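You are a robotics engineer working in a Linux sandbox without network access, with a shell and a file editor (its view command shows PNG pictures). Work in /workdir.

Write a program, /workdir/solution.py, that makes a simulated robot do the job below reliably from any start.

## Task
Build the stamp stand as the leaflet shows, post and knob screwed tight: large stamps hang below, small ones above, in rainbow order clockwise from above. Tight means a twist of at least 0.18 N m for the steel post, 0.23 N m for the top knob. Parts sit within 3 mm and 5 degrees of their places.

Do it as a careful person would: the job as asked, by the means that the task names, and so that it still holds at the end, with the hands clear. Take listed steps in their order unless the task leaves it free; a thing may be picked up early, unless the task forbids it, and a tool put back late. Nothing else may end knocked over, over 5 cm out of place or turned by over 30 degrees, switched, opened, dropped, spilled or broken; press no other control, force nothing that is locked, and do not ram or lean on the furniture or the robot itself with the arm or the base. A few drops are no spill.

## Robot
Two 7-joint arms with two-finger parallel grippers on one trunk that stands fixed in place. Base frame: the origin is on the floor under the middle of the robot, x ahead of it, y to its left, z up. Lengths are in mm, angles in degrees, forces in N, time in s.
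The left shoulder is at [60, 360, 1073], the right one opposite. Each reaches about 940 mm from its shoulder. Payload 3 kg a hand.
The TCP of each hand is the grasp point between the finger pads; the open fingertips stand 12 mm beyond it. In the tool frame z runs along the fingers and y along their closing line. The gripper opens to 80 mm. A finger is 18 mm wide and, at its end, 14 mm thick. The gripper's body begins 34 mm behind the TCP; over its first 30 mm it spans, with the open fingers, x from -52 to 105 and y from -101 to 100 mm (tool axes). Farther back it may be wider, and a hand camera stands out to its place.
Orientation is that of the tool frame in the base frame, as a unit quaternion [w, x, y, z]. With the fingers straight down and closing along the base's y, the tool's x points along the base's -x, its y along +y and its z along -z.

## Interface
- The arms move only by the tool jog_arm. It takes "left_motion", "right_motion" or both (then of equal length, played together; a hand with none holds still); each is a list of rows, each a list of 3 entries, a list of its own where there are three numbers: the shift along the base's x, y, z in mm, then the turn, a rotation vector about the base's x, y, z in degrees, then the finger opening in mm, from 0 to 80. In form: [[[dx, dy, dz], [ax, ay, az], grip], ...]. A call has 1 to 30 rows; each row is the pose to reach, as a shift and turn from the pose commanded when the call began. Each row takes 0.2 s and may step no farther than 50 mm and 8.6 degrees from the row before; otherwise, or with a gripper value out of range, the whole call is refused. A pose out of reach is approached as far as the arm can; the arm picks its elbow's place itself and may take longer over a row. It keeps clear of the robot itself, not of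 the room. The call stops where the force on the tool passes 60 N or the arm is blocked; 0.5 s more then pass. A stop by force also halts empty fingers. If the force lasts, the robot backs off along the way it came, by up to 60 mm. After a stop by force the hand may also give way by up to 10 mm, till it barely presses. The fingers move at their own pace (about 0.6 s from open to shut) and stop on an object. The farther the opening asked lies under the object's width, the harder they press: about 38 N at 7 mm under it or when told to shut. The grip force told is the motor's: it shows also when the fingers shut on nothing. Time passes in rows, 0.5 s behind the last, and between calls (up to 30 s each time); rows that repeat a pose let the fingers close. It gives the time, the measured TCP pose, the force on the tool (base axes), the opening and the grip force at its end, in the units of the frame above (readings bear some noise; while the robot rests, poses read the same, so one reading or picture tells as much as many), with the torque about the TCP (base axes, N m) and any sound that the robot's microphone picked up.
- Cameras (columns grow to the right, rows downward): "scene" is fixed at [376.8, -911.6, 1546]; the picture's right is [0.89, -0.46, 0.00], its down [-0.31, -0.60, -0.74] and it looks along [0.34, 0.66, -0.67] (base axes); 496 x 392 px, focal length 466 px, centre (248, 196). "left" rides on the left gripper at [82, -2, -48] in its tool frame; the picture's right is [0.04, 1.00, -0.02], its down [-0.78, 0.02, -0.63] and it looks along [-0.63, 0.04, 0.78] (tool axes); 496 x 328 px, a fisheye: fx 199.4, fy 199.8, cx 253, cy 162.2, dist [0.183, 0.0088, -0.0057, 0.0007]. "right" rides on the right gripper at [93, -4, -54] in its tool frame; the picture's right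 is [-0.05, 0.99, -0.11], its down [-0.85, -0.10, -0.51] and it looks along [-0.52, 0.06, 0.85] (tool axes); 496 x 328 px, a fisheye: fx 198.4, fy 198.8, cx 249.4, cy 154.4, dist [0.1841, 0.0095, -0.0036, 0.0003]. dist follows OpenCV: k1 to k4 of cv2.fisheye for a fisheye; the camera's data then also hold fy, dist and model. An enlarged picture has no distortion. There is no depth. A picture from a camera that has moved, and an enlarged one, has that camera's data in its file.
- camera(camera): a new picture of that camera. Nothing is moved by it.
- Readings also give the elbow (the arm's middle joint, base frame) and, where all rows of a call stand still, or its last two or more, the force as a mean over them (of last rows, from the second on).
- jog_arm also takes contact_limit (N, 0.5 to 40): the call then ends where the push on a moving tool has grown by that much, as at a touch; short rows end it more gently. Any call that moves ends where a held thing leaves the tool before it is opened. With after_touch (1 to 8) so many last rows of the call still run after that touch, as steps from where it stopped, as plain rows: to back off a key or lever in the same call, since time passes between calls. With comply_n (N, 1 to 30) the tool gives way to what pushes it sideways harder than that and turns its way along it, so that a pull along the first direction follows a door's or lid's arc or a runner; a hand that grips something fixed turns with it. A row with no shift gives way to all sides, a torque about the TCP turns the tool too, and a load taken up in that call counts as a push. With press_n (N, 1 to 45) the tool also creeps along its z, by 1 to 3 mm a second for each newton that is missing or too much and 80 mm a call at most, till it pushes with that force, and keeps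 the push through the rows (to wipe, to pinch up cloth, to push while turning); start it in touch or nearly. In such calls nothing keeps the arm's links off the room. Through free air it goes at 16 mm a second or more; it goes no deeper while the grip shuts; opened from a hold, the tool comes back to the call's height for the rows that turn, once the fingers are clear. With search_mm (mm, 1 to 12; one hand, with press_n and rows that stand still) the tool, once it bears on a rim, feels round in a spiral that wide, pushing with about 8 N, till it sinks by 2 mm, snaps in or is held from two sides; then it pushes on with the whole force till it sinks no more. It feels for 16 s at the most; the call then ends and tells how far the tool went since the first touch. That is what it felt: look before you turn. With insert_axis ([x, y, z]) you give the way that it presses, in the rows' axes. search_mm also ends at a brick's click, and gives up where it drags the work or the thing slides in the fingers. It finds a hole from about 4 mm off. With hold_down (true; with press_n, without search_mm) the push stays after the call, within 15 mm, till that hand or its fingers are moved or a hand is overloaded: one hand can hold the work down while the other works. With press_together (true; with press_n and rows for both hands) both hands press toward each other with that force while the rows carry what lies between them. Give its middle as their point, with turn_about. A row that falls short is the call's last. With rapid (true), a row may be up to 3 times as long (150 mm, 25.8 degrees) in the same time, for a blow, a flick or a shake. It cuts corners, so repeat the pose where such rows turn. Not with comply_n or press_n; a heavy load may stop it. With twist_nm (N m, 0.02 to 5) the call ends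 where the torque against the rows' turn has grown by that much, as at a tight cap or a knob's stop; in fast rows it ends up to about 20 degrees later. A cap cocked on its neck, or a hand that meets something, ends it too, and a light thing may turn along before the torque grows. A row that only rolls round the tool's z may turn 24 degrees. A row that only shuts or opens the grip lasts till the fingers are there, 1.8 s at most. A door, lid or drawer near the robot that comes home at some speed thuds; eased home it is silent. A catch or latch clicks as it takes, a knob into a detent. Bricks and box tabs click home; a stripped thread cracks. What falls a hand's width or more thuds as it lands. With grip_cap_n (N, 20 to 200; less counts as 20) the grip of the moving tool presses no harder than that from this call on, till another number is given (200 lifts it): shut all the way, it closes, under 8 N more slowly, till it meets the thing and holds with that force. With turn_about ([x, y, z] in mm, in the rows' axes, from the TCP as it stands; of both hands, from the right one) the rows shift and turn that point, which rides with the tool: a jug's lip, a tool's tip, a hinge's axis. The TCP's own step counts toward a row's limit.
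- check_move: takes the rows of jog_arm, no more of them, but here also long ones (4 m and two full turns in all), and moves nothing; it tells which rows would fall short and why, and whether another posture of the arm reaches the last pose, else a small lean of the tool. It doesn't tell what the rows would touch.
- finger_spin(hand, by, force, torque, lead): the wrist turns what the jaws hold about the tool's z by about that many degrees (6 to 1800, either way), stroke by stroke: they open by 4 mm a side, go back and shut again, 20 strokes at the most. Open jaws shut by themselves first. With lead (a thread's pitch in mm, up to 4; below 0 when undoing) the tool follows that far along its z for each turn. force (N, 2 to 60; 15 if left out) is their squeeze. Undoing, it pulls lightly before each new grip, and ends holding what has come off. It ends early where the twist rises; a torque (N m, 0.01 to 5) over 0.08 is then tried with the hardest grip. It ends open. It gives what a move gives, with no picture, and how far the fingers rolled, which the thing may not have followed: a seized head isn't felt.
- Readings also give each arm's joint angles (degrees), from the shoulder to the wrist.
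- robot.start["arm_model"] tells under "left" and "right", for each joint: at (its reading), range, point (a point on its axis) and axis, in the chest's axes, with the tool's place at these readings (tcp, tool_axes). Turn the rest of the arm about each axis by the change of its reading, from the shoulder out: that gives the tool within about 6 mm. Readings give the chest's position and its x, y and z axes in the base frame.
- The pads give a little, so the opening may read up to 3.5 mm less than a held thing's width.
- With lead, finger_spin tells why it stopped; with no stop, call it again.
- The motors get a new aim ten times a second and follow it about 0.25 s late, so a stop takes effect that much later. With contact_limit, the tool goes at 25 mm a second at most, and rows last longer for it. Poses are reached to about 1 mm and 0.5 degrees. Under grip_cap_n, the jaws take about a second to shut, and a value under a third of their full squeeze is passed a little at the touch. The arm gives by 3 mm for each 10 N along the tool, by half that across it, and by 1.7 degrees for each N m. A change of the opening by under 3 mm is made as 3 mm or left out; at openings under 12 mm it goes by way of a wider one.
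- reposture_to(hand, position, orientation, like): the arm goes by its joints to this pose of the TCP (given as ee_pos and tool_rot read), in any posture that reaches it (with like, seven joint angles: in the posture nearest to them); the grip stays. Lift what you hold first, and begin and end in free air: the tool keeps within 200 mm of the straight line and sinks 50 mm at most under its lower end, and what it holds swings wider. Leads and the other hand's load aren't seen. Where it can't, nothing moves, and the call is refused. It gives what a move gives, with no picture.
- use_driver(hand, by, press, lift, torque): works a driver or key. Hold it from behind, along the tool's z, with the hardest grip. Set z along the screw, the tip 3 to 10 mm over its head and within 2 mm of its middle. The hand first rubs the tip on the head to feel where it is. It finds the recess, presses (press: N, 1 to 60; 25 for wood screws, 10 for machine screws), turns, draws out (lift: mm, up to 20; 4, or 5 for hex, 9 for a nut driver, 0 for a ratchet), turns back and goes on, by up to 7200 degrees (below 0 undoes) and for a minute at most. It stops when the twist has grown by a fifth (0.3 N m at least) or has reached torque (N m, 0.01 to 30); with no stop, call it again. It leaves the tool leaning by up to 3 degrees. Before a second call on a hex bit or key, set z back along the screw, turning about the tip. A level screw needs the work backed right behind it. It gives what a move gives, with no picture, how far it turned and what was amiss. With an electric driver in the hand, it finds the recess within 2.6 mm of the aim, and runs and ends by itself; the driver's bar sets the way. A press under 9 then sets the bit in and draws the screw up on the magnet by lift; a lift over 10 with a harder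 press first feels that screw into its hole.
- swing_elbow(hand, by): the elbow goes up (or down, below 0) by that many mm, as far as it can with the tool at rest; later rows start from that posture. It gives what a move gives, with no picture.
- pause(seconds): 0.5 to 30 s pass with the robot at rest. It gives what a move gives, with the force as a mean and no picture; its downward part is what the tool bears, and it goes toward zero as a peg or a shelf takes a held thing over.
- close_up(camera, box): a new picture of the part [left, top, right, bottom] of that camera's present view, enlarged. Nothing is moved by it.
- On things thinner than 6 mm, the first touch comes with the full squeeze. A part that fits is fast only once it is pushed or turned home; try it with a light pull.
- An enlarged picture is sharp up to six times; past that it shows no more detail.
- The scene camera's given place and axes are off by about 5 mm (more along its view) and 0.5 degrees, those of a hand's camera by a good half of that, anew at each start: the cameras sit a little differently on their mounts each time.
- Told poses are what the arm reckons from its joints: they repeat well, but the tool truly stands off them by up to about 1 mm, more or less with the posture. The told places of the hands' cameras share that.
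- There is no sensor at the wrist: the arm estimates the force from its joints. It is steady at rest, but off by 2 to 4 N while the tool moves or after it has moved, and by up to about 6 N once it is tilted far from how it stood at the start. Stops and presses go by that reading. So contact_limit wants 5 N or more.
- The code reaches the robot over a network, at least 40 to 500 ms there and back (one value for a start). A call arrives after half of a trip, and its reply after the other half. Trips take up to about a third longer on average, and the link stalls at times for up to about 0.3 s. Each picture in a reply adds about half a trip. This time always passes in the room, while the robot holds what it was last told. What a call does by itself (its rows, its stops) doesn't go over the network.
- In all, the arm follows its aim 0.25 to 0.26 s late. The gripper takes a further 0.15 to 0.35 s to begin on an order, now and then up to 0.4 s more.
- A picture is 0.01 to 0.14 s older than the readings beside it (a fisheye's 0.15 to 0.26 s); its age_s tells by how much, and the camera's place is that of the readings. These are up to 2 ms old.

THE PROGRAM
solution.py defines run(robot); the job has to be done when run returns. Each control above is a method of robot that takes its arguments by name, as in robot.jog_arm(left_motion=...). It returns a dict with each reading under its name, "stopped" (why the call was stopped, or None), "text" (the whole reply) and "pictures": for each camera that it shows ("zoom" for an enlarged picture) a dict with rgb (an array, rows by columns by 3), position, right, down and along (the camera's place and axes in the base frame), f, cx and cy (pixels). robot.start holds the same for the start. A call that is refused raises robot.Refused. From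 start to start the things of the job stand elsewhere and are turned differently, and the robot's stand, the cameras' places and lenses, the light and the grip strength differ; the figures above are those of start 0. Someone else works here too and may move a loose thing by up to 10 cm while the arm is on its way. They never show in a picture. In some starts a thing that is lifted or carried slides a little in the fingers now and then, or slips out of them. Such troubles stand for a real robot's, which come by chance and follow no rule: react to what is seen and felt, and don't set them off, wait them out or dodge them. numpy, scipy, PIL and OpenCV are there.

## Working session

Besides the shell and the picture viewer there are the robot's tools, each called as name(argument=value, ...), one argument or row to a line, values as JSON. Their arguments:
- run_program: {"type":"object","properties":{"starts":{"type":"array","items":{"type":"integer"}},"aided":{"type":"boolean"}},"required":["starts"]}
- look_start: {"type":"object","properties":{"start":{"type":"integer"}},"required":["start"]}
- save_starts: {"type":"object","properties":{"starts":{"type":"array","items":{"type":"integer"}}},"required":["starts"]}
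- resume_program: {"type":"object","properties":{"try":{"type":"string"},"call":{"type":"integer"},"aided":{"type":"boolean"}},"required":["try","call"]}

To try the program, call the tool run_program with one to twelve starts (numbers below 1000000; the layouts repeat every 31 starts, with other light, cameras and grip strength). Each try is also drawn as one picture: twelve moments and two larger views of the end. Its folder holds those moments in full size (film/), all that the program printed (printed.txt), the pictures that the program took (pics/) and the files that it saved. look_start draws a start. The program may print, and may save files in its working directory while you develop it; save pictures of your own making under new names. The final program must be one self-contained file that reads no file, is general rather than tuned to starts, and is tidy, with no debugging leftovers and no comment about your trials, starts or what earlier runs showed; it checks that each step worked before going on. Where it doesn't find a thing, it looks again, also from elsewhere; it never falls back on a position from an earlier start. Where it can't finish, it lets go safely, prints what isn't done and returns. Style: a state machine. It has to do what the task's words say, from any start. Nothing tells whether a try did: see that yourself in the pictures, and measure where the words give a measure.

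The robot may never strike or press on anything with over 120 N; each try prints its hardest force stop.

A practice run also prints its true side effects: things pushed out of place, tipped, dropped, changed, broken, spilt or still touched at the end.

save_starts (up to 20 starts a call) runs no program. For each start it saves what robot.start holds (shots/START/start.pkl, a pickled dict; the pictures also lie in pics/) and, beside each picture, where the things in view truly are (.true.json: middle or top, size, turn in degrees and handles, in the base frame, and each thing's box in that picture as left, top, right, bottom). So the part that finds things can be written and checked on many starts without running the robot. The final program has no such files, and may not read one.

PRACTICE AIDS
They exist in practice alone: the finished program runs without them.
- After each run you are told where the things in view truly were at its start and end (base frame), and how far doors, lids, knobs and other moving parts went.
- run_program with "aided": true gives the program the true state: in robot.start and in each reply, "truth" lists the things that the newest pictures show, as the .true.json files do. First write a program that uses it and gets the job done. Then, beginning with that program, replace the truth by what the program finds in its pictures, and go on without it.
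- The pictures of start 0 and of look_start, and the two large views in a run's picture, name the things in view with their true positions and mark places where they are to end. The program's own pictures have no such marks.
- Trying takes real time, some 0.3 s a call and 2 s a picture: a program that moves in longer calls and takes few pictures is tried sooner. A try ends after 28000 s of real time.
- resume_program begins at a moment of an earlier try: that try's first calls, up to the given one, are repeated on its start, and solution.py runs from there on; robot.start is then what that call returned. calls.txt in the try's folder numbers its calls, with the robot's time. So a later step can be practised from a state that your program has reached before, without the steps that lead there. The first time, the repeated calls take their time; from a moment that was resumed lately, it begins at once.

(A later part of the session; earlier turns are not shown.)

```bash
cd /workdir/dev && sed -n 301,530p g_job.py; cat z_dev.py; cat ed.py rp.py lg tr
```

```text
    def fetch(self):
        """Picks the chosen part up. A disc will hide the stand, so the stand is measured first."""
        part, arm = self.part, self.use(self.grasp.arm)
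        if "disc" in part.kind and not self.relay:
            self.sight_stud()
        self.take(self.grasp)
        self.carry(part)
        self.way_out = [shifted(arm.T, LIFT * Z)]
        self.back_out()
        if "disc" in part.kind:
            self.look()
        return self.deliver

    def sight_stud(self):
        stud = self.scene.mounted(STUD_OF[self.part.kind]).point(STUD_TOP)
        T = pose(stud + 40 * Z, tool_axes(self.arm.azimuth(stud)))
        self.travel(shifted(T, T[:3, 0] * max(0.0, 1.1 * (self.arm.stretch(T) - EASY_STRETCH))))
        self.look(*self.stand_ball())

    def deliver(self):
        """Decides where the held part goes: to its place if the hand can take it there, else back to the desk."""
        if self.relay or not self.scene.stand_known:
            return self.set_down
        cost, self.spin = self.planner.placing(self.arm, self.part, self.hold, self.scene.place_of(self.part))
        if not np.isfinite(cost):
            return self.set_down
        return self.hang if self.part.colour else self.mount

    def set_down(self):
        """Sets the held part down on a free spot of the desk."""
        arm, part = self.arm, self.part
        place, spin = self.planner.resting_place(arm, part, self.hold)
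        above, down = self.planner.way_in(part, place, self.hold, spin, on_desk=True)
        self.travel(above, down)
        self.way_out = [above]
        arm.creep(shifted(down, 3 * Z), limit=6.0) or arm.creep(shifted(down, -4 * Z), step=1.5, limit=5.0)
        self.scene.put(part, self.scene.loose)
        self.release()
        part.T = pose([*part.origin[:2], place[2, 3]], turn(Z * spin) @ place[:3, :3])
        self.look(part.centre, part.radius + 70)
        return self.choose

    def mount(self):
        """Lowers a disc, the post or the knob over its stud."""
        arm, part = self.arm, self.part
        way = self.line_up(0 * Z)
        if way is None:
            return self.deliver
        above, seat = way
        tip = above[2, 3] - STUD_GAP
        self.way_out = [above]
        touched = arm.creep(shifted(above, (6 - STUD_GAP) * Z), limit=6.0) or arm.creep(shifted(seat, -4 * Z), step=2.5, limit=6.0)
        if touched and arm.T[2, 3] > tip - 3:
            arm.play([arm.T] * 4, press_n=8.0, search_mm=5.0, insert_axis=[0.0, 0.0, -1.0])
            touched = arm.creep(shifted(arm.T, Z * (seat[2, 3] - 4 - arm.T[2, 3])), step=2.5, limit=6.0)
        if not touched or arm.T[2, 3] > (tip - 3 if part.kind in SCREWED else seat[2, 3] + 3):
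            raise self.miss("didn't go onto its stud")
        if part.kind in SCREWED:
            self.scene.put(part, self.scene.stand)
            self.wound = 0.0
            return self.screw
        self.release()
        return self.check

    def hang(self):
        """Slides a stamp's neck into its slot and lowers its head onto the disc."""
        arm = self.arm
        out = self.scene.place_of(self.part)[:3, 0]
        way = self.line_up(35 * Z + 10 * out)
        if way is None:
            return self.deliver
        entry, over, seat = way
        self.way_out = [arm.T]
        if arm.creep(entry, shifted(entry, -out * (self.part.radius + 2))):
            raise self.miss("met something before its slot")
        self.way_out = [entry] + self.way_out
        if arm.creep(over, shifted(seat, 0.3 * Z), step=4.0, limit=8.0) and norm((arm.T - seat)[:2, 3]) > 2.5:
            raise self.miss("didn't slide into its slot")
        self.release()
        return self.check

    def check(self):
        """Measures where the part that was just let go has come to rest."""
        scene, part = self.scene, self.part
        view = self.look(*self.stand_ball(), beside=[part]) if part.colour else self.look(beside=[part])
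        if not scene.find_on_stand(part, view):
            scene.put(part, scene.missing)
            raise Trouble(f"the {part} isn't on the stand")
        scene.put(part, scene.stand)
        return self.choose

    def adjust(self):
        """Takes a part that is on the stand but off its place, and moves it there."""
        scene, part = self.scene, self.part
        self.adjustments[part] += 1
        grasps = self.planner.grasps(part)
        if not grasps:
            return self.choose
        self.take(min(grasps, key=lambda grasp: grasp.cost - 5 * (grasp.arm is self.arm)))
        self.carry(part)
        if "disc" in part.kind:
            self.look()
        shift, angle = scene.off_place(self.held()[0])
        start, goal = self.arm.T, turned(shifted(self.arm.T, -shift * [1, 1, 0]), -angle * Z)
        self.arm.creep(shifted(start, 3 * Z), shifted(goal, 3 * Z), goal, step=2.0)
        self.release()
        return self.check

    def screw(self):
        """Gets a hold of the post or the knob, which stands on its stud, with the tool along its axis."""
        part, scene, hold = self.part, self.scene, self.hold
        if hold is None:
            self.take(self.top_grasp(part, STROKE))
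            return self.run_down
        if angle_between(hold[:3, 2], -Z) < 3 and norm(hold[:3, 3] - Z * grasp_height(part, 0)) < 3:
            part.T, self.hold = pose(self.arm.T[:3, 3] - Z * hold[2, 3]), None
            return self.run_down
        self.release()
        part.T = pose([*scene.place_of(part)[:2, 3], part.origin[2]])
        return self.screw

    def run_down(self):
        """Makes one stroke down the thread. Pressing on the part keeps the foot from turning along.

        The knob goes slowly near the end, since a late stop would turn the post and the small disc along.
        """
        if self.roll_left() < 30:
            self.regrip()
        gently = self.part.kind == "knob" and self.wound > 360 * THREAD_TURNS[0] - STROKE / 2
        angle, snug = self.stroke(self.roll_left(), 3.0 if gently else 12.0, 6.0, twist_nm=PROOF_TWIST if gently else SNUG_TWIST)
        self.wound += angle
        return self.tighten if snug or self.wound > 360 * THREAD_TURNS[1] else self.run_down

    def tighten(self):
        """Tries with a fresh grip whether the part bears more than the twist asked for, at once and without turning."""
        part, scene = self.part, self.scene
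        self.regrip()
        overdue = self.wound > 360 * THREAD_TURNS[1]
        angle, firm = self.stroke(30.0, 1.5, 9.0 if overdue else 6.0, twist_nm=PROOF_TWIST)
        self.wound += angle
        if overdue and not firm:
            raise Trouble(f"the {part} doesn't get tight")
        if not firm or angle > 6:
            return self.tighten if firm else self.run_down
        if self.wound < 360 * THREAD_TURNS[0]:
            self.wound += self.stroke(self.roll_left() - STROKE, 6.0, 0.0)[0]
            raise Trouble(f"the {part} binds on its thread")
        if part.kind == "post":
            self.stroke(20.0, 3.0, 8.0, twist_nm=MOST_TWIST)
        self.release()
        part.T = scene.place_of(part)
        self.tight.add(part)
        return self.remeasure

    def turn_stand(self):
        """Takes the stand's weight by its top and turns it clockwise, to bring empty slots to the front."""
        scene = self.scene
        self.part = scene.mounted("knob") or scene.mounted("post")
        self.take(self.top_grasp(self.part, self.stand_turn))
        angle, _ = self.stroke(self.stand_turn, 8.0, -7.0)
        move_together(scene.stand, turned(pose(), -angle * Z, self.part.origin))
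        self.release()
        return self.remeasure

    def remeasure(self):
        """Finds out anew how the stand is turned, after the hand has twisted it."""
        self.scene.stand_known = False
        self.look_at_stand(np.clip(-self.arm.side * self.arm.roll(self.arm.T), -60, 100))
        return self.choose

    def inspect(self):
        """Looks at the stand from three sides once a tier is full, to see that every stamp still hangs in its slot."""
        scene = self.scene
        top, stamps = scene.stand[-1].kind, [part for part in scene.stand if part.colour]
        expected, found = set(), set()
        for roll in (140, 30, -80):
            view = self.look_at_stand(roll)
            if not scene.stand_known:
                return self.choose
            shown = {stamp for stamp in stamps if Outline(stamp, view, scene.known).share > 0.35} - found
            expected |= shown
            found |= {stamp for stamp in shown if scene.find_on_stand(stamp, view)}
        for self.part in expected - found:
            scene.put(self.part, scene.missing)
            raise Trouble(f"the {self.part} has left its slot")
        self.inspected.add(top)
        return self.choose

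    # ------------------------------------------------------------ states: trouble and the end

    def recover(self):
        """Gets the hand back into free air after a trouble and finds out what it still holds."""
        arm = self.arm
        if self.scene is None or len(self.measures) < len(self.arms):
            return self.survey
        if self.hold is not None and arm.gap < 3:
            self.part.T, self.hold = arm.T @ self.hold, None
            self.scene.put(self.part, self.scene.missing)
            self.way_out = [shifted(arm.T, LIFT * Z)] * bool(self.way_out)
        if self.hold is None and arm.opening == 0:
            arm.grip(max(arm.gap, self.part.grip_width) + SPARE_OPENING)
        self.back_out()
        self.look()
        return self.choose

    def finish(self):
        """Lets go of what is held, takes the hands away and says what isn't done."""
        steps = [self.back_out, self.set_down] if self.hold is not None else [self.release] * (self.arm.opening == 0)
        steps += [functools.partial(self.park, arm) for arm in self.arms if self.planner]
        for step in steps:
            with contextlib.suppress(Trouble, self.robot.Refused):
                step()
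        undone = self.undone()
        print(f"Not done: {'; '.join(undone)}." if undone else "The stamp stand is built.")
        return None

    def undone(self):
        scene = self.scene
        if scene is None or scene.area is None:
            return ["the whole stand"]
        absent = scene.loose + scene.missing + self.held()
        return ([f"the {part} isn't on the stand" for part in absent]
                + [f"the {part} isn't tight" for part in scene.stand if part.kind in SCREWED and part not in self.tight]
                + [f"the {part} is off its place" for part in scene.stand[1:] if not scene.sits_well(part, 3.0, 5.0)])


def run(robot):
    Job(robot).run()


# ================================================================ DEV LOGGING (not in the final file)
import pickle, time, traceback, types, base64, io
np.set_printoptions(precision=1, suppress=True, linewidth=200)
LOG = open('log.txt', 'w'); DV = types.SimpleNamespace(n=0, t=0.0, truth={}, job=None, pic=0, depth=0)
def log(*a): print('%4d %5.0f' % (DV.n, DV.t), *a, file=LOG, flush=True)
def plain(job):
    sc = job.scene; ps = sc.stand + sc.loose + sc.missing
    if job.part is not None and job.part not in ps: ps = ps + [job.part]
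    ix = lambda L: [ps.index(p) for p in L]
    return dict(parts=[dict(p.__dict__) for p in ps], groups={k: ix(getattr(sc, k)) for k in ('stand', 'loose', 'missing')},
                scene={k: v for k, v in sc.__dict__.items() if k not in ('stand', 'loose', 'missing')}, tight=ix(job.tight),
                arms=[dict(mount=a.mount, white=a.white, opening=a.opening, lens=a.lens) for a in job.arms], arm=job.arms.index(job.arm),
                readings={k: v for k, v in job.arm.readings.items() if k not in ('pictures', 'truth')}, hold=job.hold, relay=job.relay, more=dict(wound=job.wound, inspected=job.inspected),
                part=None if job.part is None else ps.index(job.part), n=DV.n)
def restore(robot, d):
    robot.start = dict(d['readings'], pictures={h: a['lens'] for h, a in zip(HANDS, d['arms'])})
    job = Job(robot); ps = []
    for e in d['parts']:
        ps.append(Part(e['kind'], e['T'], e['scale'], e['colour'])); ps[-1].__dict__.update(e, hues=ps[-1].hues)
    sc = job.scene = Scene(d['scene']['desk'], ps[0], [], d['scene']['leaflet']); sc.__dict__.update(d['scene'])
    for k, v in d['groups'].items(): setattr(sc, k, [ps[i] for i in v])
    for a, e in zip(job.arms, d['arms']): a.__dict__.update(e); job.measures[a] = (sc.desk, ps[0].scale)
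    job.planner = Planner(sc, job.arms); job.tight = {ps[i] for i in d['tight']}; job.arm = job.arms[d['arm']]
    job.hold, job.relay, job.part = d['hold'], d['relay'], None if d['part'] is None else ps[d['part']]; DV.n = d['n']; job.__dict__.update(d.get('more', {}))
    return job
class Spy:
    def __init__(s, robot): s.r = robot; s.start = robot.start; s.Refused = robot.Refused
    def __getattr__(s, name):
        def f(**kw):
            DV.n += 1; r = getattr(s.r, name)(**kw); DV.t = r.get('time', DV.t)
            for t in r.get('truth') or []: DV.truth[t['name']] = t
            h = 'left' if 'left_motion' in kw else kw.get('hand', 'right')
            if name == 'check_move' and 'every row' not in r['text']: log('   CHECK', r['text'][:400].replace('\n', ' '), DV.job.arm.readings[h + '_joint angles'])
            if name in ('jog_arm', 'reposture_to'):
                o = {k: v for k, v in kw.items() if 'motion' not in k}
                extra = [l for l in r['text'].split('\n') if not l.startswith(('time', 'left', 'right', 'chest', 'stopped'))]
                log('    .' if not (r['stopped'] or extra) else '    !', h[0], len(kw.get(h + '_motion', [])), *o.items(), r[h + '_ee_pos'], 'F', r[h + '_ft_force'], 'Mz', r[h + '_moment'][2], 'gap', r[h + '_finger_gap'], r[h + '_grasp_force'], 'q', np.round(r[h + '_joint angles']).astype(int), (r['stopped'] or '')[:90], ' '.join(extra)[:250])
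            if name == 'close_up': DV.last = r['pictures']['zoom']
            return r
        return f
def tname(p): return {'foot': 'stamp stand foot', 'post': 'steel post', 'knob': 'top knob'}.get(p.kind, str(p).replace(' disc', ' slotted disc'))
def terr(p):
    t = DV.truth.get(tname(p))
    return '' if not t else f"err {p.centre - t['centre']} tilt {t['tilt']} yaw {t['yaw']}" + (f" dyaw {wrap(p.yaw - t['yaw'] - 30, 60):.1f}" if 'disc' in p.kind else '')
def patch(owner, name, after=None, before=None):
    old = getattr(owner, name) if owner else globals()[name]
    def new(*a, **k):
        if before: before(*a, **k)
        t = time.process_time(); r = old(*a, **k); DV.cpu = time.process_time() - t
        if after: after(r, *a, **k)
        return r
    new.__name__ = name
    setattr(owner, name, new) if owner else globals().__setitem__(name, new)
def state(name):
    old = getattr(Job, name)
    def new(job):
        if name in ('choose', 'deliver', 'screw', 'recover') and job.scene: pickle.dump(plain(job), open(f'st_{DV.n:04d}.pkl', 'wb'))
        log(name.upper(), job.part, job.arm.hand)
        if DV.n > STOP_CALL or DV.t > STOP_TIME or (name == 'choose' and job.hold is None and len(job.scene.stand) >= STOP_STAND and job.scene.stand[-1].kind not in SCREWED): return None
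        try: return old(job)
        except (Trouble, job.robot.Refused) as e: log('  TROUBLE', repr(e)); raise
    new.__name__ = name; setattr(Job, name, new)
for _n in 'survey calibrate take_stock search choose fetch deliver set_down mount hang check adjust screw run_down tighten turn_stand remeasure inspect recover finish'.split(): state(_n)
def _look(view, arm, *a, **k):
    job = DV.job; DV.pic = DV.n
    p = dict(DV.last); p['rgb'] = cv2.imencode('.png', np.ascontiguousarray(p['rgb']))[1]
    d = plain(job) if job.scene else None
    if d:
        for e in d['arms']: e['lens'] = {**e['lens'], 'rgb': None}
    pickle.dump(dict(picture=p, tool=view.tool, mount=view.mount, gap=view.gap, white=arm.white, state=d, truth=dict(DV.truth)), open(f'v_{DV.n:04d}.pkl', 'wb'))
patch(Arm, 'look', _look)
patch(Scene, 'fit_stand', lambda r, sc, lead, T, view, *a: log('  stand', lead, r, '%.2f' % DV.fit, 'el %.2f' % unit(view.T[:3, 3] - lead.origin)[2], 'moved', lead.origin - T[:3, 3], '%.1f' % wrap(lead.yaw - bearing(T[:3, 0])), terr(lead)))
patch(Scene, 'follow_lower_tier', lambda r, sc, v: log('  lower', '%.1f' % sc.off_place(sc.lead)[1], terr(sc.mounted('large disc'))))
patch(None, 'fit', lambda r, *a, **k: setattr(DV, 'fit', r))
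patch(None, 'fit_mount', lambda r, p, vs, *a: log('  calib', p, '%.2f scale %.4f' % (r, p.scale), p.origin, terr(p)))
patch(None, 'measure_hold', lambda r, p, hold, view, *a: log('  hold', p, '%.2f' % DV.fit, 'tcp shift', apply(r @ inverse(hold), 0 * Z), 'rot', turn_vector(r[:3, :3] @ hold[:3, :3].T), terr(p.at(view.tool @ r))))
def _on(r, sc, p, *a):
    sh, ang = sc.off_place(p); pl = sc.place_of(p); s = ''
    c = DV.truth.get(tname(sc.mounted(CARRIER[p.kind][0]))); t = DV.truth.get(tname(p))
    if c and t and p.colour:
        d = np.subtract(t['centre'], c['centre']); rr = norm(d[:2]); s = 'TRUE r %+.1f t %+.1f' % (rr - (sc.mounted(CARRIER[p.kind][0]).radius - SEAT_DEPTH * p.scale), rr * np.radians(wrap(bearing(d) - c['yaw'] - 30, 60)))
    log('  placed', p, r, '%.2f' % DV.fit, 'off', sh @ pl[:3, :3], '%.1f' % ang, s, terr(p))
patch(Scene, 'find_on_stand', _on)
patch(Scene, 'put', None, lambda sc, p, g=None: (g is sc.missing or p in sc.missing and sc.area is not None) and log('  LOST' if g is sc.missing else '  FOUND', p, '%.2f' % p.score, p.origin, p.axis, terr(p)))
patch(Planner, 'next_move', lambda r, pl, g: log('  plan turn', r[0], r[1] and (str(r[1].part), r[1].arm.hand, r[1].tilt, round(r[1].arm.roll(r[1].T)), round(r[1].cost, 1)), 'cpu %.1f' % DV.cpu))
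def _stroke(r, job, *a, **k):
    s = ''
    if DV.truth and TRUTH_LOOKS:
        job.robot.camera(camera=job.arm.hand); s = [(n.split()[0][:2], DV.truth[n]['centre'], DV.truth[n]['yaw']) for n in ('stamp stand foot', 'large slotted disc', 'steel post', 'small slotted disc') if n in DV.truth]
    log('  stroke', np.round(a), k, '-> %.0f' % r[0], r[1], s)
patch(Job, 'stroke', _stroke)
patch(Job, 'line_up', lambda r, job, *a: log('  way', r and [T[:3, 3] for T in r]))
STOP_CALL, STOP_STAND, TRUTH_LOOKS, RESUME, FIRST = 2500, 99, False, None, 'choose'
STOP_TIME = 1300
def run(robot):
    spy = Spy(robot)
    for t in robot.start.get('truth') or []: DV.truth[t['name']] = t
    try:
        if RESUME:
            job = DV.job = restore(spy, pickle.loads(base64.b64decode(RESUME))); job.survey = getattr(job, FIRST)
        else: job = DV.job = Job(spy)
        job.run()
    except Exception: log('CRASH', traceback.format_exc()); print('CRASH')
    log('END cpu %.0f' % time.process_time())
def sub(f,a,b,n=1):
    s=open(f).read(); assert s.count(a)==n,(f,a,s.count(a)); open(f,'w').write(s.replace(a,b))
def between(f,a,b,new):
    s=open(f).read(); assert s.count(a)==1,(f,a,s.count(a)); i=s.index(a); j=s.index(b,i+len(a)) if b else len(s); open(f,'w').write(s[:i]+new+s[j:])
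"""replay of logged views"""
exec(open('/workdir/dev/vt.py').read().replace('__file__','"/workdir/dev/vt.py"'))
import types
_z=open('/workdir/dev/z_dev.py').read()
DV=types.SimpleNamespace(n=0,truth={})
exec(_z[_z.index('def plain'):_z.index('class Spy')]); exec(_z[_z.index('def tname'):_z.index('def patch')])
def rv(run,n):
    d=pickle.load(open(f'/workdir/runs/{run}/v_{n:04d}.pkl','rb')); p=dict(d['picture']); p['rgb']=cv2.imdecode(p['rgb'],1)
    v=View(p,d['tool'],d['mount'],d['gap'],d['white']); DV.truth=d['truth']; job=None
    if d['state']:
        job=restore(types.SimpleNamespace(),d['state']); v.leaflet=job.scene.leaflet
    return job,v
def rs(run,n): return restore(types.SimpleNamespace(),pickle.load(open(f'/workdir/runs/{run}/st_{n:04d}.pkl','rb')))
def lines(run,word): return [(int(l.split()[0]),l.rstrip()) for l in open(f'/workdir/runs/{run}/log.txt') if word in l and l.split()[0].isdigit()]
def runs(pat): return sorted(os.path.basename(p) for p in glob.glob('/workdir/runs/'+pat))
def near(run,n): return max(int(f[-8:-4]) for f in glob.glob(f'/workdir/runs/{run}/v_*.pkl') if int(f[-8:-4])<=n)
#!/bin/bash
# lg run from to [all]
awk -v a=$2 -v b=$3 '$1>=a && $1<=b' /workdir/runs/$1/log.txt | { [ -n "$4" ] && cat || grep -v '     \. '; } | sed -e 's/; the c.*//' -e 's/\.0\([],)]\)/\1/g' -e "s/np.float64//;s/('contact_limit', /(cl /;s/ (left hand)//;s/ (right hand)//;s/the force on the tool changed by as much as was asked/force/;s/the torque grew by the amount asked/twist/;s/  */ /g;s/, /,/g;s/'//g" | cut -c1-${W:-210}
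#!/bin/bash
# tr RUNPATTERN : compact list of troubles, adjusts, relays
for d in /workdir/runs/$1; do echo "== $(basename $d) $(tail -1 $d/log.txt | sed 's/  */ /g')"; grep -E 'TROUBLE|ADJUST|SET_DOWN|SEARCH|CRASH|TURN_STAND|search_mm|reposture' $d/log.txt | sed -e 's/TROUBLE Trouble//;s/ (stopped in row [0-9]* ([a-z]* hand)//;s/; the comm.*//;s/[()"]//g' -e "s/'//g;s/the //g;s/ stamp//g;s/ right$//;s/ left$//;s/large /L/g;s/small /S/g" | awk '{n=$1; $1="";$2=""; sub(/^ +/,""); if($0~/search_mm/)$0="search_mm"; if($0=="SEARCH None")next; if(!($0 in c))o[k++]=$0; c[$0]=c[$0] " " n} END{for(i=0;i<k;i++) printf "%s:%s | ", substr(o[i],1,70), substr(c[o[i]],1,40); print ""}'; done
```

View /workdir/start0/pics/000_scene.png

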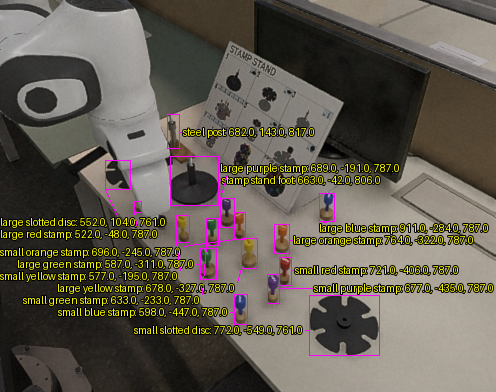

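```bash
cd /workdir/dev && cat vt.py && ./tr '013_*' && ls ../runs | tr '\n' ' ' && nproc && ls ../shots | tr '\n' ' '
```

```text
import pickle,glob,os,sys
from PIL import Image
D=os.path.dirname(os.path.abspath(__file__))
for f in ('a_shapes','b_vision','c_find','d_arm','e_scene','f_plan','g_job'):
    if os.path.exists(f'{D}/{f}.py'): exec(compile(open(f'{D}/{f}.py').read(),f,'exec'))
np.set_printoptions(precision=2,suppress=True,linewidth=170)
STARTS=[1,2,3,4,5,7,9,12,13,14,15]
def mkview(p,W):
    t,R,gap,_=p['poses'][p['cam']]; tool=pose(t,R)
    v=View(p,tool,inverse(tool)@camera_pose(p),gap,W[p['cam']]); v.cam=p['cam']; v.raw=p
    return v
def truth_parts(T):
    s=np.mean([T['large slotted disc']['size'][0]/168,T['stamp stand foot']['size'][0]/136,T['small slotted disc']['size'][0]/140])
    z0=np.mean([t['centre'][2]-h*s/2 for n,t in T.items() for k,h in (('foot',110),('disc',16),('red',72)) if k in n]+[T['stamp stand foot']['foot_top_z'][0]])
    P={}
    for n,t in T.items():
        w=n.split(); kind={'foot':'foot','post':'post','disc':w[0]+' disc','stamp':w[0]+' stamp','knob':'knob'}[w[-1]]
        p=Part(kind,pose([*t['centre'][:2],z0+(12*s if kind=='post' else 0)],turn(Z*t['yaw'])),s,w[1] if w[-1]=='stamp' else None); P[str(p)]=p
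    return P,s,z0
def load(s,run='010'):
    P=pickle.load(open(f'{D}/../runs/{run}_start{s}/pics.pkl','rb'))
    W={'right':white_of(P['s0']),'left':white_of(P['s2'])}
    V={k:mkview(p,W) for k,p in P.items()}
    for h in HANDS:
        vs=[v for v in V.values() if v.cam==h]
        M=pose(np.mean([v.mount[:3,3] for v in vs],0),Rotation.from_matrix([v.mount[:3,:3] for v in vs]).mean().as_matrix())
        for v in vs: v.tool=camera_pose(v.raw)@inverse(M); v.mount=M; v.told=M
    return (V,*truth_parts(P['s0']['truth']))
def draw(v,parts,others=(),k=2,crop=None,span=1.5):
    im=cv2.resize(np.clip(v.rgb*1.4,0,255).astype('uint8'),None,fx=k,fy=k,interpolation=cv2.INTER_CUBIC)
    for p in parts:
        o=Outline(p,v,[*parts,*others])
        if not len(o.local): continue
        o.find_edges(span)
        for u,hit in zip(v.project(o.points()),o.hits()):
            cv2.circle(im,tuple(int(x) for x in (u*k-0.5)*16),16,(0,255,0) if hit else (255,0,255),-1,cv2.LINE_AA,4)
    if crop:
        c=v.project(parts[0].centre)*k; im=cv2.getRectSubPix(im,(crop,crop),tuple(map(float,np.round(c))))
    return im[::-1,::-1]
def show(ims,cols,out='/tmp/m.png'):
    ims=list(ims)
    while len(ims)%cols: ims.append(ims[0]*0)
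    Image.fromarray(np.vstack([np.hstack(ims[i:i+cols]) for i in range(0,len(ims),cols)])).save(out)
def calib(V,P,verbose=False,yawoff=30):
    out={}
    for h in HANDS:
        n={'stamp stand foot':'foot','large slotted disc':'large disc','small slotted disc':'small disc'}[V[f'cal_{h}0'].raw['target']]
        far={'foot':'far_f_'+h,'large disc':'far_ld','small disc':'far_sd'}[n]
        vs=[V[f'cal_{h}{i}'] for i in range(4)]+[V[far]]
        p=P[n].at(turned(P[n].T,Z*yawoff))
        sc=fit_mount(p,vs,[q for q in P.values() if q is not P[n]])
        for v in V.values():
            if v.cam==h: v.mount=vs[0].mount; v.free=v.unhidden_pixels()
        if verbose:
            res=[]
            for v in vs:
                q=p.at(p.T); fit([q],[v],(slide(X),slide(Y),slide(Z)),reach=2); res.append(norm(q.origin-p.origin))
            print(h,n,'score %.2f'%sc,'err',p.origin-P[n].origin,'s %.4f'%(p.scale/P[n].scale),'mount',vs[0].mount[:3,3]-vs[0].told[:3,3],turn_vector(vs[0].mount[:3,:3]@vs[0].told[:3,:3].T),'res',np.array(res))
        out[h]=(p,vs)
    return out
== 013_start0  657 1266 END cpu 42
search_mm: 92 114 381 | ADJUST Lblue: 269 275 | things have moved near Lblue: 273 | TURN_STAND Lpurple: 289 | ADJUST Sred: 536 | things have moved near Sred: 542 | SEARCH Sred: 544 | 
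== 013_start1  657 1040 END cpu 37
right arm didnt arrive: held thing left tool: 72 | Ldisc didnt go onto its stud: 80 | SEARCH Ldisc: 84 | search_mm: 115 137 148 177 188 217 228 257 268 297 | post didnt go onto its stud: 138 149 178 189 218 229 258 269 298 309 | SET_DOWN post: 152 192 232 272 312 | SEARCH Lorange: 544 | 
== 013_start10  713 1252 END cpu 39
TURN_STAND Lpurple: 208 | ADJUST Lpurple: 267 327 | ADJUST Lorange: 301 | SET_DOWN Sdisc: 353 | SET_DOWN Sgreen: 399 417 435 | search_mm: 462 | TURN_STAND Sblue: 662 | 
== 013_start14  667 1169 END cpu 33
search_mm: 105 359 | TURN_STAND Lpurple: 263 | knob didnt go onto its stud: 360 | TURN_STAND Sgreen: 569 | right arm has no way to Sgreen: 607 610 613 616 619 622 625 628 631 634 | 
== 013_start2  612 1008 END cpu 39
right arm has no way to Lred: 201 | SET_DOWN Lred: 203 | TURN_STAND Lred: 231 | TURN_STAND Lpurple: 288 | right arm has no way to Sgreen: 501 503 505 507 | SET_DOWN Sgreen: 509 | 
== 013_start3  759 1371 END cpu 46
TURN_STAND Lpurple: 229 247 265 303 | search_mm: 398 409 438 449 478 489 518 | knob didnt go onto its stud: 399 410 439 450 479 490 | SET_DOWN knob: 413 453 493 | ADJUST Sorange: 743 | 
== 013_start4  765 929 END cpu 32
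TURN_STAND Lorange: 263 | right arm didnt arrive: held thing left tool: 292 323 372 405 598 | SET_DOWN Spurple: 305 336 354 385 403 | SET_DOWN Sblue: 418 436 454 472 490 508 526 544 562 580 | 
== 013_start5  475 664 END cpu 31
Ldisc didnt go onto its stud: 79 | SET_DOWN Ldisc: 82 | right arm has no way to Lred: 290 | SET_DOWN Lred: 292 | TURN_STAND Lred: 300 | ADJUST Lgreen: 349 | ADJUST Lyellow: 363 | ADJUST Lblue: 377 | ADJUST Lorange: 392 | knob cant be gripped: 432 434 436 438 440 442 444 446 448 450 | 
== 013_start7  613 775 END cpu 32
Lred met something before its slot: 225 233 259 267 293 | SET_DOWN Lred: 236 270 | TURN_STAND Lpurple: 326 | Lpurple met something before its slot: 359 367 393 401 427 435 461 469 536 544 | SET_DOWN Lpurple: 370 404 438 472 547 569 603 | right arm didnt arrive: held thing left tool: 492 | SET_DOWN Sdisc: 507 | SEARCH Sdisc: 517 | 
== 013_start8  570 815 END cpu 43
search_mm: 104 | ADJUST Lpurple: 270 | TURN_STAND Lred: 284 302 320 338 | SEARCH Lred: 385 | ADJUST Lgreen: 414 450 | things have moved near Lgreen: 420 456 | SEARCH Lgreen: 422 458 | 
002_start5 003_start1 003_start2 003_start4 003_start5 004_start4 005_start1 006_start1 007_start1 008_start1 009_start0 009_start1 009_start10 009_start11 009_start14 009_start6 009_start7 009_start8 010_start1 010_start12 010_start13 010_start14 010_start15 010_start2 010_start3 010_start4 010_start5 010_start7 010_start9 011_start12 011_start3 012_start0 012_start1 012_start10 012_start3 012_start4 012_start5 012_start7 012_start8 013_start0 013_start1 013_start10 013_start14 013_start2 013_start3 013_start4 013_start5 013_start7 013_start8 014_start3 2
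0 1 10 11 12 13 14 15 2 3 4 5 6 7 8 9 
```

```bash
cd /workdir/dev && W=200 ./lg 013_start1 66 84 a; echo; W=180 ./lg 013_start1 105 150 a | head -50
```

```text
 67 90 . r 8 (cl 10) [517,54.8,782.8] F [-1.3,-1.6,-0.6] Mz -0.02 gap 43.9 0.2 q [ -1 52 46 107 -52 45 26] 
 70 93 . r 5 (cl 10) [517.6,55,757.8] F [-0.3,-1.8,0.1] Mz 0.2 gap 43.9 0.1 q [ 1 54 43 106 -54 43 27] 
 71 95 . r 1 [517.6,54.9,757.6] F [-0.4,-1.9,-0.3] Mz 0.2 gap 30.5 47.8 q [ 1 54 43 106 -54 43 27] 
 72 96 ! r 5 [517.2,55,795.9] F [0.6,-0.2,-1.2] Mz -0.03 gap 20.4 0.1 q [ -2 50 46 108 -51 45 25] stopped in row 5: the held thing left the tool
 72 96 TROUBLE Trouble("the right arm didnt arrive (stopped in row 5: the held thing left the tool
 72 96 RECOVER large disc right
 74 97 hold large disc 0.19 tcp shift [0. 0. 0.] rot [0. 0. 0.] err [ 0. -0.4 37.9] tilt 0 yaw -76.0 dyaw -0.5
 74 97 CHOOSE large disc right
 74 97 DELIVER large disc right
 74 97 MOUNT large disc right
 76 101 . r 12 [610.2,-167.5,890.5] F [0.1,-0.8,-0.8] Mz 0.08 gap 0.0 32.8 q [-31 32 52 118 -36 47 19] 
 78 102 hold large disc 0.09 tcp shift [0. 0. 0.] rot [0. 0. 0.] err [ 92.8 -222.6 132.6] tilt 0 yaw -76.0 dyaw -24.4
 78 102 way [array([ 610.4,-167.6,890.9]),array([ 610.4,-167.6,843.1])]
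 79 104 . r 3 (cl 6) [610.8,-167.9,879.5] F [0.1,-1.6,0.7] Mz 0.09 gap 0.0 32.7 q [-30 33 50 118 -37 45 20] 
 80 106 ! r 17 (cl 6) [610.7,-167.7,867.4] F [0.4,-2.4,-1.6] Mz 0.13 gap 0.0 33.2 q [-29 35 50 118 -39 45 21] stopped in row 8: force; the 
 80 106 TROUBLE Trouble("the large disc didnt go onto its stud")
 80 106 RECOVER large disc right
 80 106 LOST large disc 0.98 [ 610.5 -168. 850.1] [-0. 0. 1.] err [ 93.4 -223. 109.4] tilt 0 yaw -76.0 dyaw -24.4
 81 107 . r 1 [610.4,-167.5,867.2] F [0.5,-2.1,0] Mz 0.01 gap 44.2 0.1 q [-29 35 50 118 -39 45 21] 
 82 109 . r 5 [610.6,-167.6,906.9] F [0.4,-2.1,-2.2] Mz -0.06 gap 44.2 0.1 q [-32 30 54 118 -35 48 18] 
 84 110 stand foot True 0.99 el 0.93 moved [ 0.4 0.1 -0.3] 0.0 err [0.5 0.3 0.3] tilt 0 yaw -122.0
 84 110 placed large disc False 0.08 off [ 0. -0.2 24.5] 0.0 err [ 93.4 -223. 109.4] tilt 0 yaw -76.0 dyaw -24.4
 84 110 CHOOSE large disc right
 84 110 SEARCH large disc right

 105 133 . r 1 [517.4,54.5,757.9] F [0.3,-1.4,-2.2] Mz 0.02 gap 30.5 47.5 q [ 2 53 42 106 -52 43 25] 
 106 135 . r 5 [516.8,54.6,798.4] F [0.5,-0.9,-4.7] Mz -0.14 gap 30.5 48.6 q [ 0 48 45 108 -48 45 23] 
 108 136 hold large disc 0.96 tcp shift [-0.1 -0.1 0.1] rot [ 0. -0.1 -0.2] err [ 0.5 -0.5 -0.2] tilt 0 yaw -76.0 dyaw 0.3
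 108 136 DELIVER large disc right
 108 136 MOUNT large disc right
 110 140 . r 12 [610.8,-168.8,891.2] F [0.4,-1.3,-4.1] Mz 0.06 gap 30.5 47.7 q [-30 31 51 118 -34 46 18] 
 112 141 hold large disc 0.95 tcp shift [-0.1 0. 0. ] rot [ 0. 0. -0.] err [-0.3 -0.8 0.1] tilt 0 yaw -100.0 dyaw 0.0
 112 141 way [array([ 610.4,-168.2,891.2]),array([ 610.4,-168.2,843.4])]
 113 142 . r 3 (cl 6) [610,-168.4,878.6] F [1.2,-1.5,-3.9] Mz 0.09 gap 30.5 47.9 q [-29 33 50 118 -35 45 18] 
 114 144 ! r 16 (cl 6) [610.4,-168.3,872.1] F [1.5,-0.7,-3.6] Mz 0.23 gap 28.8 48.0 q [-28 33 49 118 -36 44 19] stopped in row 5: force; the 
 115 163 ! r 4 (press_n,8) (search_mm,5) (insert_axis,[0,0,-1]) [612.7,-163.5,842.8] F [-7.7,0.3,7.8] Mz -0.04 gap 28.8 48.0 q [-23 36 44 117 -38 42 20] the right tool went since t
 116 164 ! r 2 (cl 6) [613.3,-164,842.8] F [-2.2,-0.8,-1.7] Mz -0.01 gap 28.8 48.2 q [-23 36 44 117 -37 42 20] stopped in row 2: force; the 
 117 165 . r 1 [614,-164.4,842.8] F [0.4,-2,0.2] Mz -0.09 gap 41.8 0.1 q [-23 36 44 117 -37 42 20] 
 118 167 . r 7 [613.9,-164.3,902.5] F [0,-0.4,-0.6] Mz -0.14 gap 41.8 0.0 q [-27 29 49 118 -30 47 15] 
 118 167 CHECK large disc right
 120 168 placed large disc True 0.96 off [ 4.2 4.7 -0.3] 0.0 err [ 0.3 0.5 -0.3] tilt 0 yaw -88.0 dyaw 0.1
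 120 168 CHOOSE large disc right
 120 168 plan turn 0 (post,right,0,1,(0.8)) cpu 0.0
 120 168 FETCH post right
 122 170 . r 7 [656.7,60.5,897.2] F [-0.2,1.1,0.1] Mz -0.03 gap 38.6 0.1 q [ 5 52 43 78 -37 64 17] 
 125 174 . r 8 (cl 10) [658.9,59.5,862.1] F [-0.5,-1.6,-0.3] Mz 0.1 gap 38.6 0.1 q [ 5 56 43 78 -40 61 18] 
 128 177 . r 5 (cl 10) [658.6,59,837.7] F [-0.8,0.2,-0.4] Mz 0.09 gap 38.6 0.0 q [ 6 58 41 78 -41 59 19] 
 129 178 . r 1 [657.8,58.3,837.2] F [-1.6,-1.6,-0.7] Mz 0.03 gap 25.4 47.9 q [ 6 58 41 79 -41 59 19] 
 130 180 . r 5 [658.3,58.7,877.2] F [0.3,-1.2,-5.2] Mz -0.1 gap 25.4 48.0 q [ 5 54 43 79 -38 62 18] 
 130 180 DELIVER post right
 130 180 MOUNT post right
 132 183 . r 11 [608.6,-169.1,958.1] F [1.6,-1.1,-3.2] Mz 0.0 gap 25.4 47.8 q [-30 21 52 118 -22 51 20] 
 134 184 hold post 0.93 tcp shift [-0.3 -0.3 -0.3] rot [ 0. 0.7 -0. ] err [ 0.8 -0. 0.1] tilt 0 yaw -154.0
 134 184 stand large disc True 0.98 el 0.89 moved [0.1 0. 0. ] -0.0 err [ 0.4 0.5 -0.2] tilt 0 yaw -88.0 dyaw 0.1
 134 184 way [array([ 609.1,-168.5,957.7]),array([ 609.1,-168.5,926.2])]
 135 185 . r 3 (cl 6) [609.8,-168.7,946.4] F [-0.2,-1.8,-2.6] Mz 0.01 gap 25.4 47.7 q [-30 22 51 119 -23 48 21] 
 136 187 ! r 10 (cl 6) [609.5,-168.1,939.4] F [-0.2,-0.6,-3.9] Mz 0.01 gap 25.4 47.7 q [-29 23 50 119 -24 48 22] stopped in row 5: force; the 
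 137 204 ! r 4 (press_n,8) (search_mm,5) (insert_axis,[0,0,-1]) [611.9,-162.4,938.5] F [-2,-2.2,3.7] Mz 0.03 gap 25.4 47.9 q [-27 23 49 118 -23 48 21] the right tool went since the
 138 205 ! r 7 (cl 6) [611.4,-162.3,938.5] F [-0.8,-0.8,-2.8] Mz 0.06 gap 25.4 47.9 q [-27 23 49 118 -23 48 21] stopped in row 3: force; the 
 138 205 TROUBLE Trouble("the post didnt go onto its stud")
 138 205 RECOVER post right
 139 206 . r 3 [609.9,-168.9,957] F [0.2,-1.8,-4.2] Mz -0.03 gap 25.4 48.0 q [-29 20 50 119 -20 49 19] 
 141 207 hold post 0.93 tcp shift [-1.3 0.1 -0.5] rot [-0. 2.8 -0. ] err [ 2. 0.5 -0.5] tilt 2 yaw -157.0
 141 207 stand large disc True 0.98 el 0.89 moved [ 0.2 -0.3 -0. ] -0.0 err [ 0.6 0.2 -0.3] tilt 0 yaw -88.0 dyaw 0.0
 141 207 CHOOSE post right
 141 207 DELIVER post right
 141 207 MOUNT post right
 143 208 . r 1 [607.7,-169.4,957.9] F [-0.3,-2.2,-4.4] Mz -0.01 gap 25.4 47.6 q [-30 18 50 122 -20 44 20] 
 145 210 hold post 0.88 tcp shift [ 0. -0. -0.] rot [-0. -0. -0.] err [ 1.2 0.1 -0.4] tilt 2 yaw -157.0
 145 210 stand large disc True 0.98 el 0.88 moved [-0.1 0.1 0.1] -0.1 err [ 0.5 0.3 -0.2] tilt 0 yaw -88.0 dyaw -0.1
 145 210 way [array([ 608. ,-169. ,957.1]),array([ 608. ,-169. ,925.6])]
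 146 211 . r 3 (cl 6) [607.7,-169.3,945.1] F [0.5,-2.1,-4] Mz 0.08 gap 25.4 47.6 q [-28 20 49 122 -22 44 20] 
 147 213 ! r 10 (cl 6) [608.6,-169,938.2] F [0.7,-0.2,-3.2] Mz 0.0 gap 25.4 48.0 q [-28 20 48 122 -23 43 21] stopped in row 4: force; the 
 148 230 ! r 4 (press_n,8) (search_mm,5) (insert_axis,[0,0,-1]) [611.2,-163.5,937.7] F [-1.8,-0.4,5] Mz -0.05 gap 25.4 48.2 q [-26 21 47 121 -23 43 21] the right tool went since th
 149 231 ! r 7 (cl 6) [611.7,-163.4,937.8] F [0.8,-1.7,-2.6] Mz -0.06 gap 25.4 47.4 q [-25 21 46 121 -23 43 22] stopped in row 3: force; the 
```

```bash
cd /workdir/dev && for r in 013_start*; do :; done; for d in ../runs/013_start*; do r=$(basename $d); echo "== $r"; grep -n -E "MOUNT (post|knob)" $d/log.txt | head -2 | while read l; do n=$(echo $l | awk '{print $2}'); W=170 ./lg $r $n $((n+8)) a | grep -E "hold|stand|search_mm|force" | head -5; done; done
```

```text
== 013_start0
 111 188 hold post 0.95 tcp shift [-0.2 -0.5 -0.2] rot [ 0. 0.6 -0. ] err [-0. -0.9 -0.5] tilt 0 yaw 26.0
 111 188 stand large disc True 0.98 el 0.90 moved [ 0.3 -0.3 -0.2] -0.1 err [ 0.1 -0.7 -1.2] tilt 0 yaw -68.0 dyaw 0.1
 113 193 ! l 9 (cl 6) [663.6,-42.1,931.3] F [-0.4,-0.7,-1.3] Mz 0.01 gap 23.3 38.3 q [ 10 44 33 81 -26 62 9] stopped in row 6: force
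 114 198 ! l 4 (press_n,8) (search_mm,5) (insert_axis,[0,0,-1]) [662.9,-40.4,925.4] F [-0.4,0,-1.5] Mz -0.03 gap 23.3 37.5 q [ 10 44 32 81 -26 61 9] stopped in row 4: it 
 115 200 ! l 5 (cl 6) [662.9,-40.4,925.4] F [0.3,-0.1,-1.4] Mz -0.04 gap 23.3 37.8 q [ 10 44 32 81 -26 61 9] stopped in row 3: force
 378 676 hold knob 0.89 tcp shift [0.1 0.2 0.1] rot [-0. 0. 0.] 
 378 676 stand small disc True 0.97 el 0.80 moved [-0.1 -0. 0.3] -0.1 err [-0.2 -0.5 -0.5] tilt 0 yaw 167.0 dyaw 0.6
 380 680 ! r 9 (cl 6) [664.2,-46,972.8] F [-2.6,-0.6,2.8] Mz 0.04 gap 29.1 37.8 q [ 1 32 32 93 -19 60 9] stopped in row 5: force; the 
 381 698 ! r 4 (press_n,8) (search_mm,5) (insert_axis,[0,0,-1]) [660.3,-46.4,969.2] F [3.8,-0.7,8.6] Mz 0.03 gap 28.7 36.5 q [ 2 31 31 95 -19 58 9] the right tool went si
 382 700 ! r 5 (cl 6) [661.8,-46.1,968.8] F [2.2,0.3,1.4] Mz -0.03 gap 28.7 37.0 q [ 2 32 31 94 -18 59 9] stopped in row 3: force; the 
== 013_start1
 134 184 hold post 0.93 tcp shift [-0.3 -0.3 -0.3] rot [ 0. 0.7 -0. ] err [ 0.8 -0. 0.1] tilt 0 yaw -154.0
 134 184 stand large disc True 0.98 el 0.89 moved [0.1 0. 0. ] -0.0 err [ 0.4 0.5 -0.2] tilt 0 yaw -88.0 dyaw 0.1
 136 187 ! r 10 (cl 6) [609.5,-168.1,939.4] F [-0.2,-0.6,-3.9] Mz 0.01 gap 25.4 47.7 q [-29 23 50 119 -24 48 22] stopped in row 5: force; the 
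 137 204 ! r 4 (press_n,8) (search_mm,5) (insert_axis,[0,0,-1]) [611.9,-162.4,938.5] F [-2,-2.2,3.7] Mz 0.03 gap 25.4 47.9 q [-27 23 49 118 -23 48 21] the right tool went
 138 205 ! r 7 (cl 6) [611.4,-162.3,938.5] F [-0.8,-0.8,-2.8] Mz 0.06 gap 25.4 47.9 q [-27 23 49 118 -23 48 21] stopped in row 3: force; the 
 141 207 hold post 0.93 tcp shift [-1.3 0.1 -0.5] rot [-0. 2.8 -0. ] err [ 2. 0.5 -0.5] tilt 2 yaw -157.0
 141 207 stand large disc True 0.98 el 0.89 moved [ 0.2 -0.3 -0. ] -0.0 err [ 0.6 0.2 -0.3] tilt 0 yaw -88.0 dyaw 0.0
 145 210 hold post 0.88 tcp shift [ 0. -0. -0.] rot [-0. -0. -0.] err [ 1.2 0.1 -0.4] tilt 2 yaw -157.0
 145 210 stand large disc True 0.98 el 0.88 moved [-0.1 0.1 0.1] -0.1 err [ 0.5 0.3 -0.2] tilt 0 yaw -88.0 dyaw -0.1
 147 213 ! r 10 (cl 6) [608.6,-169,938.2] F [0.7,-0.2,-3.2] Mz 0.0 gap 25.4 48.0 q [-28 20 48 122 -23 43 21] stopped in row 4: force; the 
== 013_start10
 96 143 hold post 0.92 tcp shift [-0.1 -0.4 -0.2] rot [0. 0.2 0. ] err [ 0. 0.3 -0.1] tilt 1 yaw 99.0
 96 143 stand large disc True 0.99 el 0.88 moved [-0.1 0.3 0. ] -0.1 err [-0.4 -0.4 -1. ] tilt 0 yaw -118.0 dyaw 0.2
 98 148 ! l 9 (cl 6) [794.3,121.6,921.6] F [-0.3,1.6,-1] Mz -0.09 gap 23.5 53.9 q [15 52 5 62 -5 67 4] stopped in row 9: force
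 459 717 hold knob 0.92 tcp shift [-0.6 -0.5 -0.1] rot [-0. 3.4 -0. ] 
 459 717 stand small disc True 0.94 el 0.55 moved [ 0.7 -1.7 1.1] 0.4 err [ 0.6 -1.5 0.2] tilt 0 yaw -177.0 dyaw 0.2
 461 721 ! r 10 (cl 6) [793.2,122.3,968.3] F [-0.4,-1.7,2.8] Mz 0.07 gap 29.1 54.3 q [-120 -71 123 53 65 48 -21] stopped in row 6: force; the 
 462 739 ! r 4 (press_n,8) (search_mm,5) (insert_axis,[0,0,-1]) [795.6,122.4,964.5] F [-0.7,7.4,7.2] Mz 0.19 gap 29.1 54.3 q [-121 -72 123 51 66 49 -22] the right tool we
 463 740 ! r 5 (cl 6) [795.2,123.5,964.5] F [-0.7,0.2,0.9] Mz 0.16 gap 29.1 53.9 q [-121 -72 123 51 66 49 -22] stopped in row 4: force; the 
== 013_start14
 102 159 hold post 0.97 tcp shift [-0.2 -0.1 -1.1] rot [-0. 0.5 0. ] err [-0.4 0.8 1.4] tilt 0 yaw -13.0
 102 159 stand large disc True 0.95 el 0.90 moved [0. 0.6 0. ] -0.3 err [0.3 0.2 0.3] tilt 0 yaw 155.0 dyaw 0.3
 104 163 ! l 9 (cl 6) [634.9,-49.9,931] F [-1.7,0,0.5] Mz -0.11 gap 23.4 54.6 q [ 17 38 24 88 -17 57 15] stopped in row 5: force
 105 166 ! l 4 (press_n,8) (search_mm,5) (insert_axis,[0,0,-1]) [634.6,-50.3,925.2] F [-2.2,-0.7,-0.9] Mz -0.02 gap 23.4 54.4 q [ 17 39 24 88 -17 57 14] stopped in row 4:
 106 167 ! l 5 (cl 6) [634.6,-50.3,925.2] F [-2,-0.6,-1.4] Mz -0.01 gap 23.4 54.6 q [ 17 39 23 88 -17 57 14] stopped in row 3: force
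 356 591 hold knob 0.00 tcp shift [ 0. -0. 0.] rot [0. 0. 0.] 
 356 591 stand small disc True 0.97 el 1.00 moved [-0.7 -0.4 0.1] -0.4 err [-0.7 -0.3 0.5] tilt 0 yaw -24.0 dyaw 0.1
 358 595 ! l 9 (cl 6) [636.2,-51.4,972.3] F [0.3,-0.1,0.4] Mz 0.12 gap 29.1 55.3 q [ 13 45 46 88 -83 87 -57] stopped in row 6: force
 359 604 ! l 4 (press_n,8) (search_mm,5) (insert_axis,[0,0,-1]) [632.2,-49.9,970.9] F [6.6,-2.8,-1.3] Mz 0.2 gap 29.1 55.0 q [ 14 44 45 89 -83 87 -55] stopped in row 4: i
 360 605 ! l 6 (cl 6) [633.5,-50.6,970.6] F [5.5,-1.2,-1.7] Mz 0.12 gap 29.1 54.5 q [ 14 44 45 88 -82 87 -56] stopped in row 3: force
== 013_start2
 101 145 hold post 0.91 tcp shift [ 0.1 0.3 -0.3] rot [-0. -0.3 0. ] err [-0.8 0.3 0.8] tilt 1 yaw 33.0
 101 145 stand large disc True 0.95 el 0.89 moved [-0.9 -0. -0.5] -0.1 err [-0.5 0.1 0.2] tilt 0 yaw -109.0 dyaw -0.2
 103 149 ! l 10 (cl 6) [639.6,-46.9,946.6] F [-2.8,2.6,-1.1] Mz -0.08 gap 25.6 65.9 q [ 14 39 27 85 -19 61 14] stopped in row 7: force
 380 582 hold knob 0.93 tcp shift [ 0. -0.3 0.5] rot [-0. -0.1 -0. ] 
 380 582 stand small disc True 0.99 el 0.79 moved [-1.3 -0.4 -0.4] -0.3 err [-0.8 -0.6 0.2] tilt 0 yaw -169.0 dyaw -0.4
 382 586 ! l 9 (cl 6) [642.8,-45.5,990.9] F [0,2.8,0.3] Mz 0.01 gap 31.3 65.9 q [27 33 10 83 -6 64 7] stopped in row 7: force
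== 013_start3
 101 151 hold post 0.93 tcp shift [-0.3 -0.5 -0.2] rot [-0. 0.6 -0. ] err [-0.3 -0.4 0.5] tilt 0 yaw -108.0
 101 151 stand large disc True 0.98 el 0.90 moved [ 0.4 -0.6 -0.3] -0.4 err [ 0.2 0.2 -0.4] tilt 0 yaw 169.0 dyaw -0.1
 103 156 ! l 10 (cl 6) [624.8,-116.2,946.7] F [0.9,-1.9,-3] Mz 0.09 gap 25.8 55.5 q [ 25 43 21 76 -16 64 7] stopped in row 8: force
 395 647 hold knob 0.92 tcp shift [-0.1 -0.2 -0.8] rot [-0. -0.8 -0. ] 
 395 647 stand small disc True 0.96 el 0.69 moved [ 0.2 -1.4 -0.4] -0.3 err [-0.3 -0.4 -0.6] tilt 0 yaw 6.0 dyaw -0.1
 397 651 ! l 10 (cl 6) [620.8,-114.8,993.1] F [1.8,0.8,0.6] Mz 0.19 gap 32.1 55.2 q [ 16 34 30 91 -23 46 16] stopped in row 5: force
 398 668 ! l 4 (press_n,8) (search_mm,5) (insert_axis,[0,0,-1]) [620.7,-114.8,993.1] F [3.7,-0.5,8.4] Mz 0.04 gap 32.1 54.0 q [ 16 33 29 92 -22 46 15] the left tool went 
 399 669 ! l 6 (cl 6) [620.7,-114.8,993.1] F [2.3,-0.1,1] Mz 0.02 gap 32.1 54.5 q [ 16 33 29 92 -22 46 15] stopped in row 3: force
== 013_start4
 99 124 hold post 0.94 tcp shift [-0.1 -0.1 -0.1] rot [-0. 0.1 0. ] err [0. 0.2 0.2] tilt 0 yaw -29.0
 99 124 stand large disc True 0.97 el 0.90 moved [ 0. -0.3 0. ] -0.0 err [-0.2 0.9 -0.8] tilt 0 yaw 9.0 dyaw -0.7
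 101 127 ! r 10 (cl 6) [512,-199.9,943.9] F [-2.2,-1.5,-2.8] Mz 0.11 gap 25.8 54.9 q [-30 -1 50 140 1 40 5] stopped in row 7: force; the 
== 013_start5
 130 163 hold post 0.91 tcp shift [-0.7 0.2 -0.4] rot [-0. 1.5 -0. ] err [ 1.5 -0.4 0.8] tilt 0 yaw 5.0
 130 163 stand large disc True 0.98 el 0.90 moved [-0. -0.3 0. ] -0.1 err [ 0.3 -0. 1. ] tilt 0 yaw -17.0 dyaw -0.8
 132 166 ! l 10 (cl 6) [656,-62.4,952.1] F [6.3,-2.3,-2.9] Mz 0.06 gap 25.6 47.2 q [28 39 10 81 -7 60 3] stopped in row 8: force
== 013_start7
 100 126 hold post 0.89 tcp shift [-0.8 -0.1 -0.4] rot [0. 2.1 0. ] err [ 1.6 -0.9 0.2] tilt 0 yaw 113.0
 100 126 stand large disc True 0.94 el 0.88 moved [-0. -0.3 0.5] 0.1 err [ 0.4 -0.1 0.2] tilt 0 yaw -89.0 dyaw -0.4
 102 130 ! l 9 (cl 6) [678.5,-68.5,929.5] F [3.5,-3.8,-3.2] Mz -0.08 gap 23.1 50.6 q [ 17 47 26 74 -22 61 10] stopped in row 7: force
== 013_start8
 101 142 hold post 0.89 tcp shift [-0.6 -0.2 -0.1] rot [ 0. 1.1 -0. ] err [ 0. -0.3 -0.7] tilt 0 yaw 16.0
 101 142 stand large disc True 0.96 el 0.77 moved [0.8 0.1 0.9] -0.2 err [ 0.3 -0.2 -0.3] tilt 0 yaw -91.0 dyaw -0.1
 103 145 ! l 10 (cl 6) [724.5,-108.8,943] F [-2.2,0.5,-0.2] Mz 0.2 gap 25.0 59.8 q [ 10 50 33 80 -40 30 19] stopped in row 6: force
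 104 149 ! l 4 (press_n,8) (search_mm,5) (insert_axis,[0,0,-1]) [724.1,-109.5,936.3] F [-2,-0.3,-0.8] Mz 0.29 gap 25.0 59.6 q [ 10 50 32 80 -40 30 19] stopped in row 4: i
 105 150 ! l 5 (cl 6) [724.1,-109.5,936.3] F [-2.5,-0.4,-1.8] Mz 0.31 gap 25.0 59.7 q [ 10 50 32 80 -40 30 19] stopped in row 3: force
```

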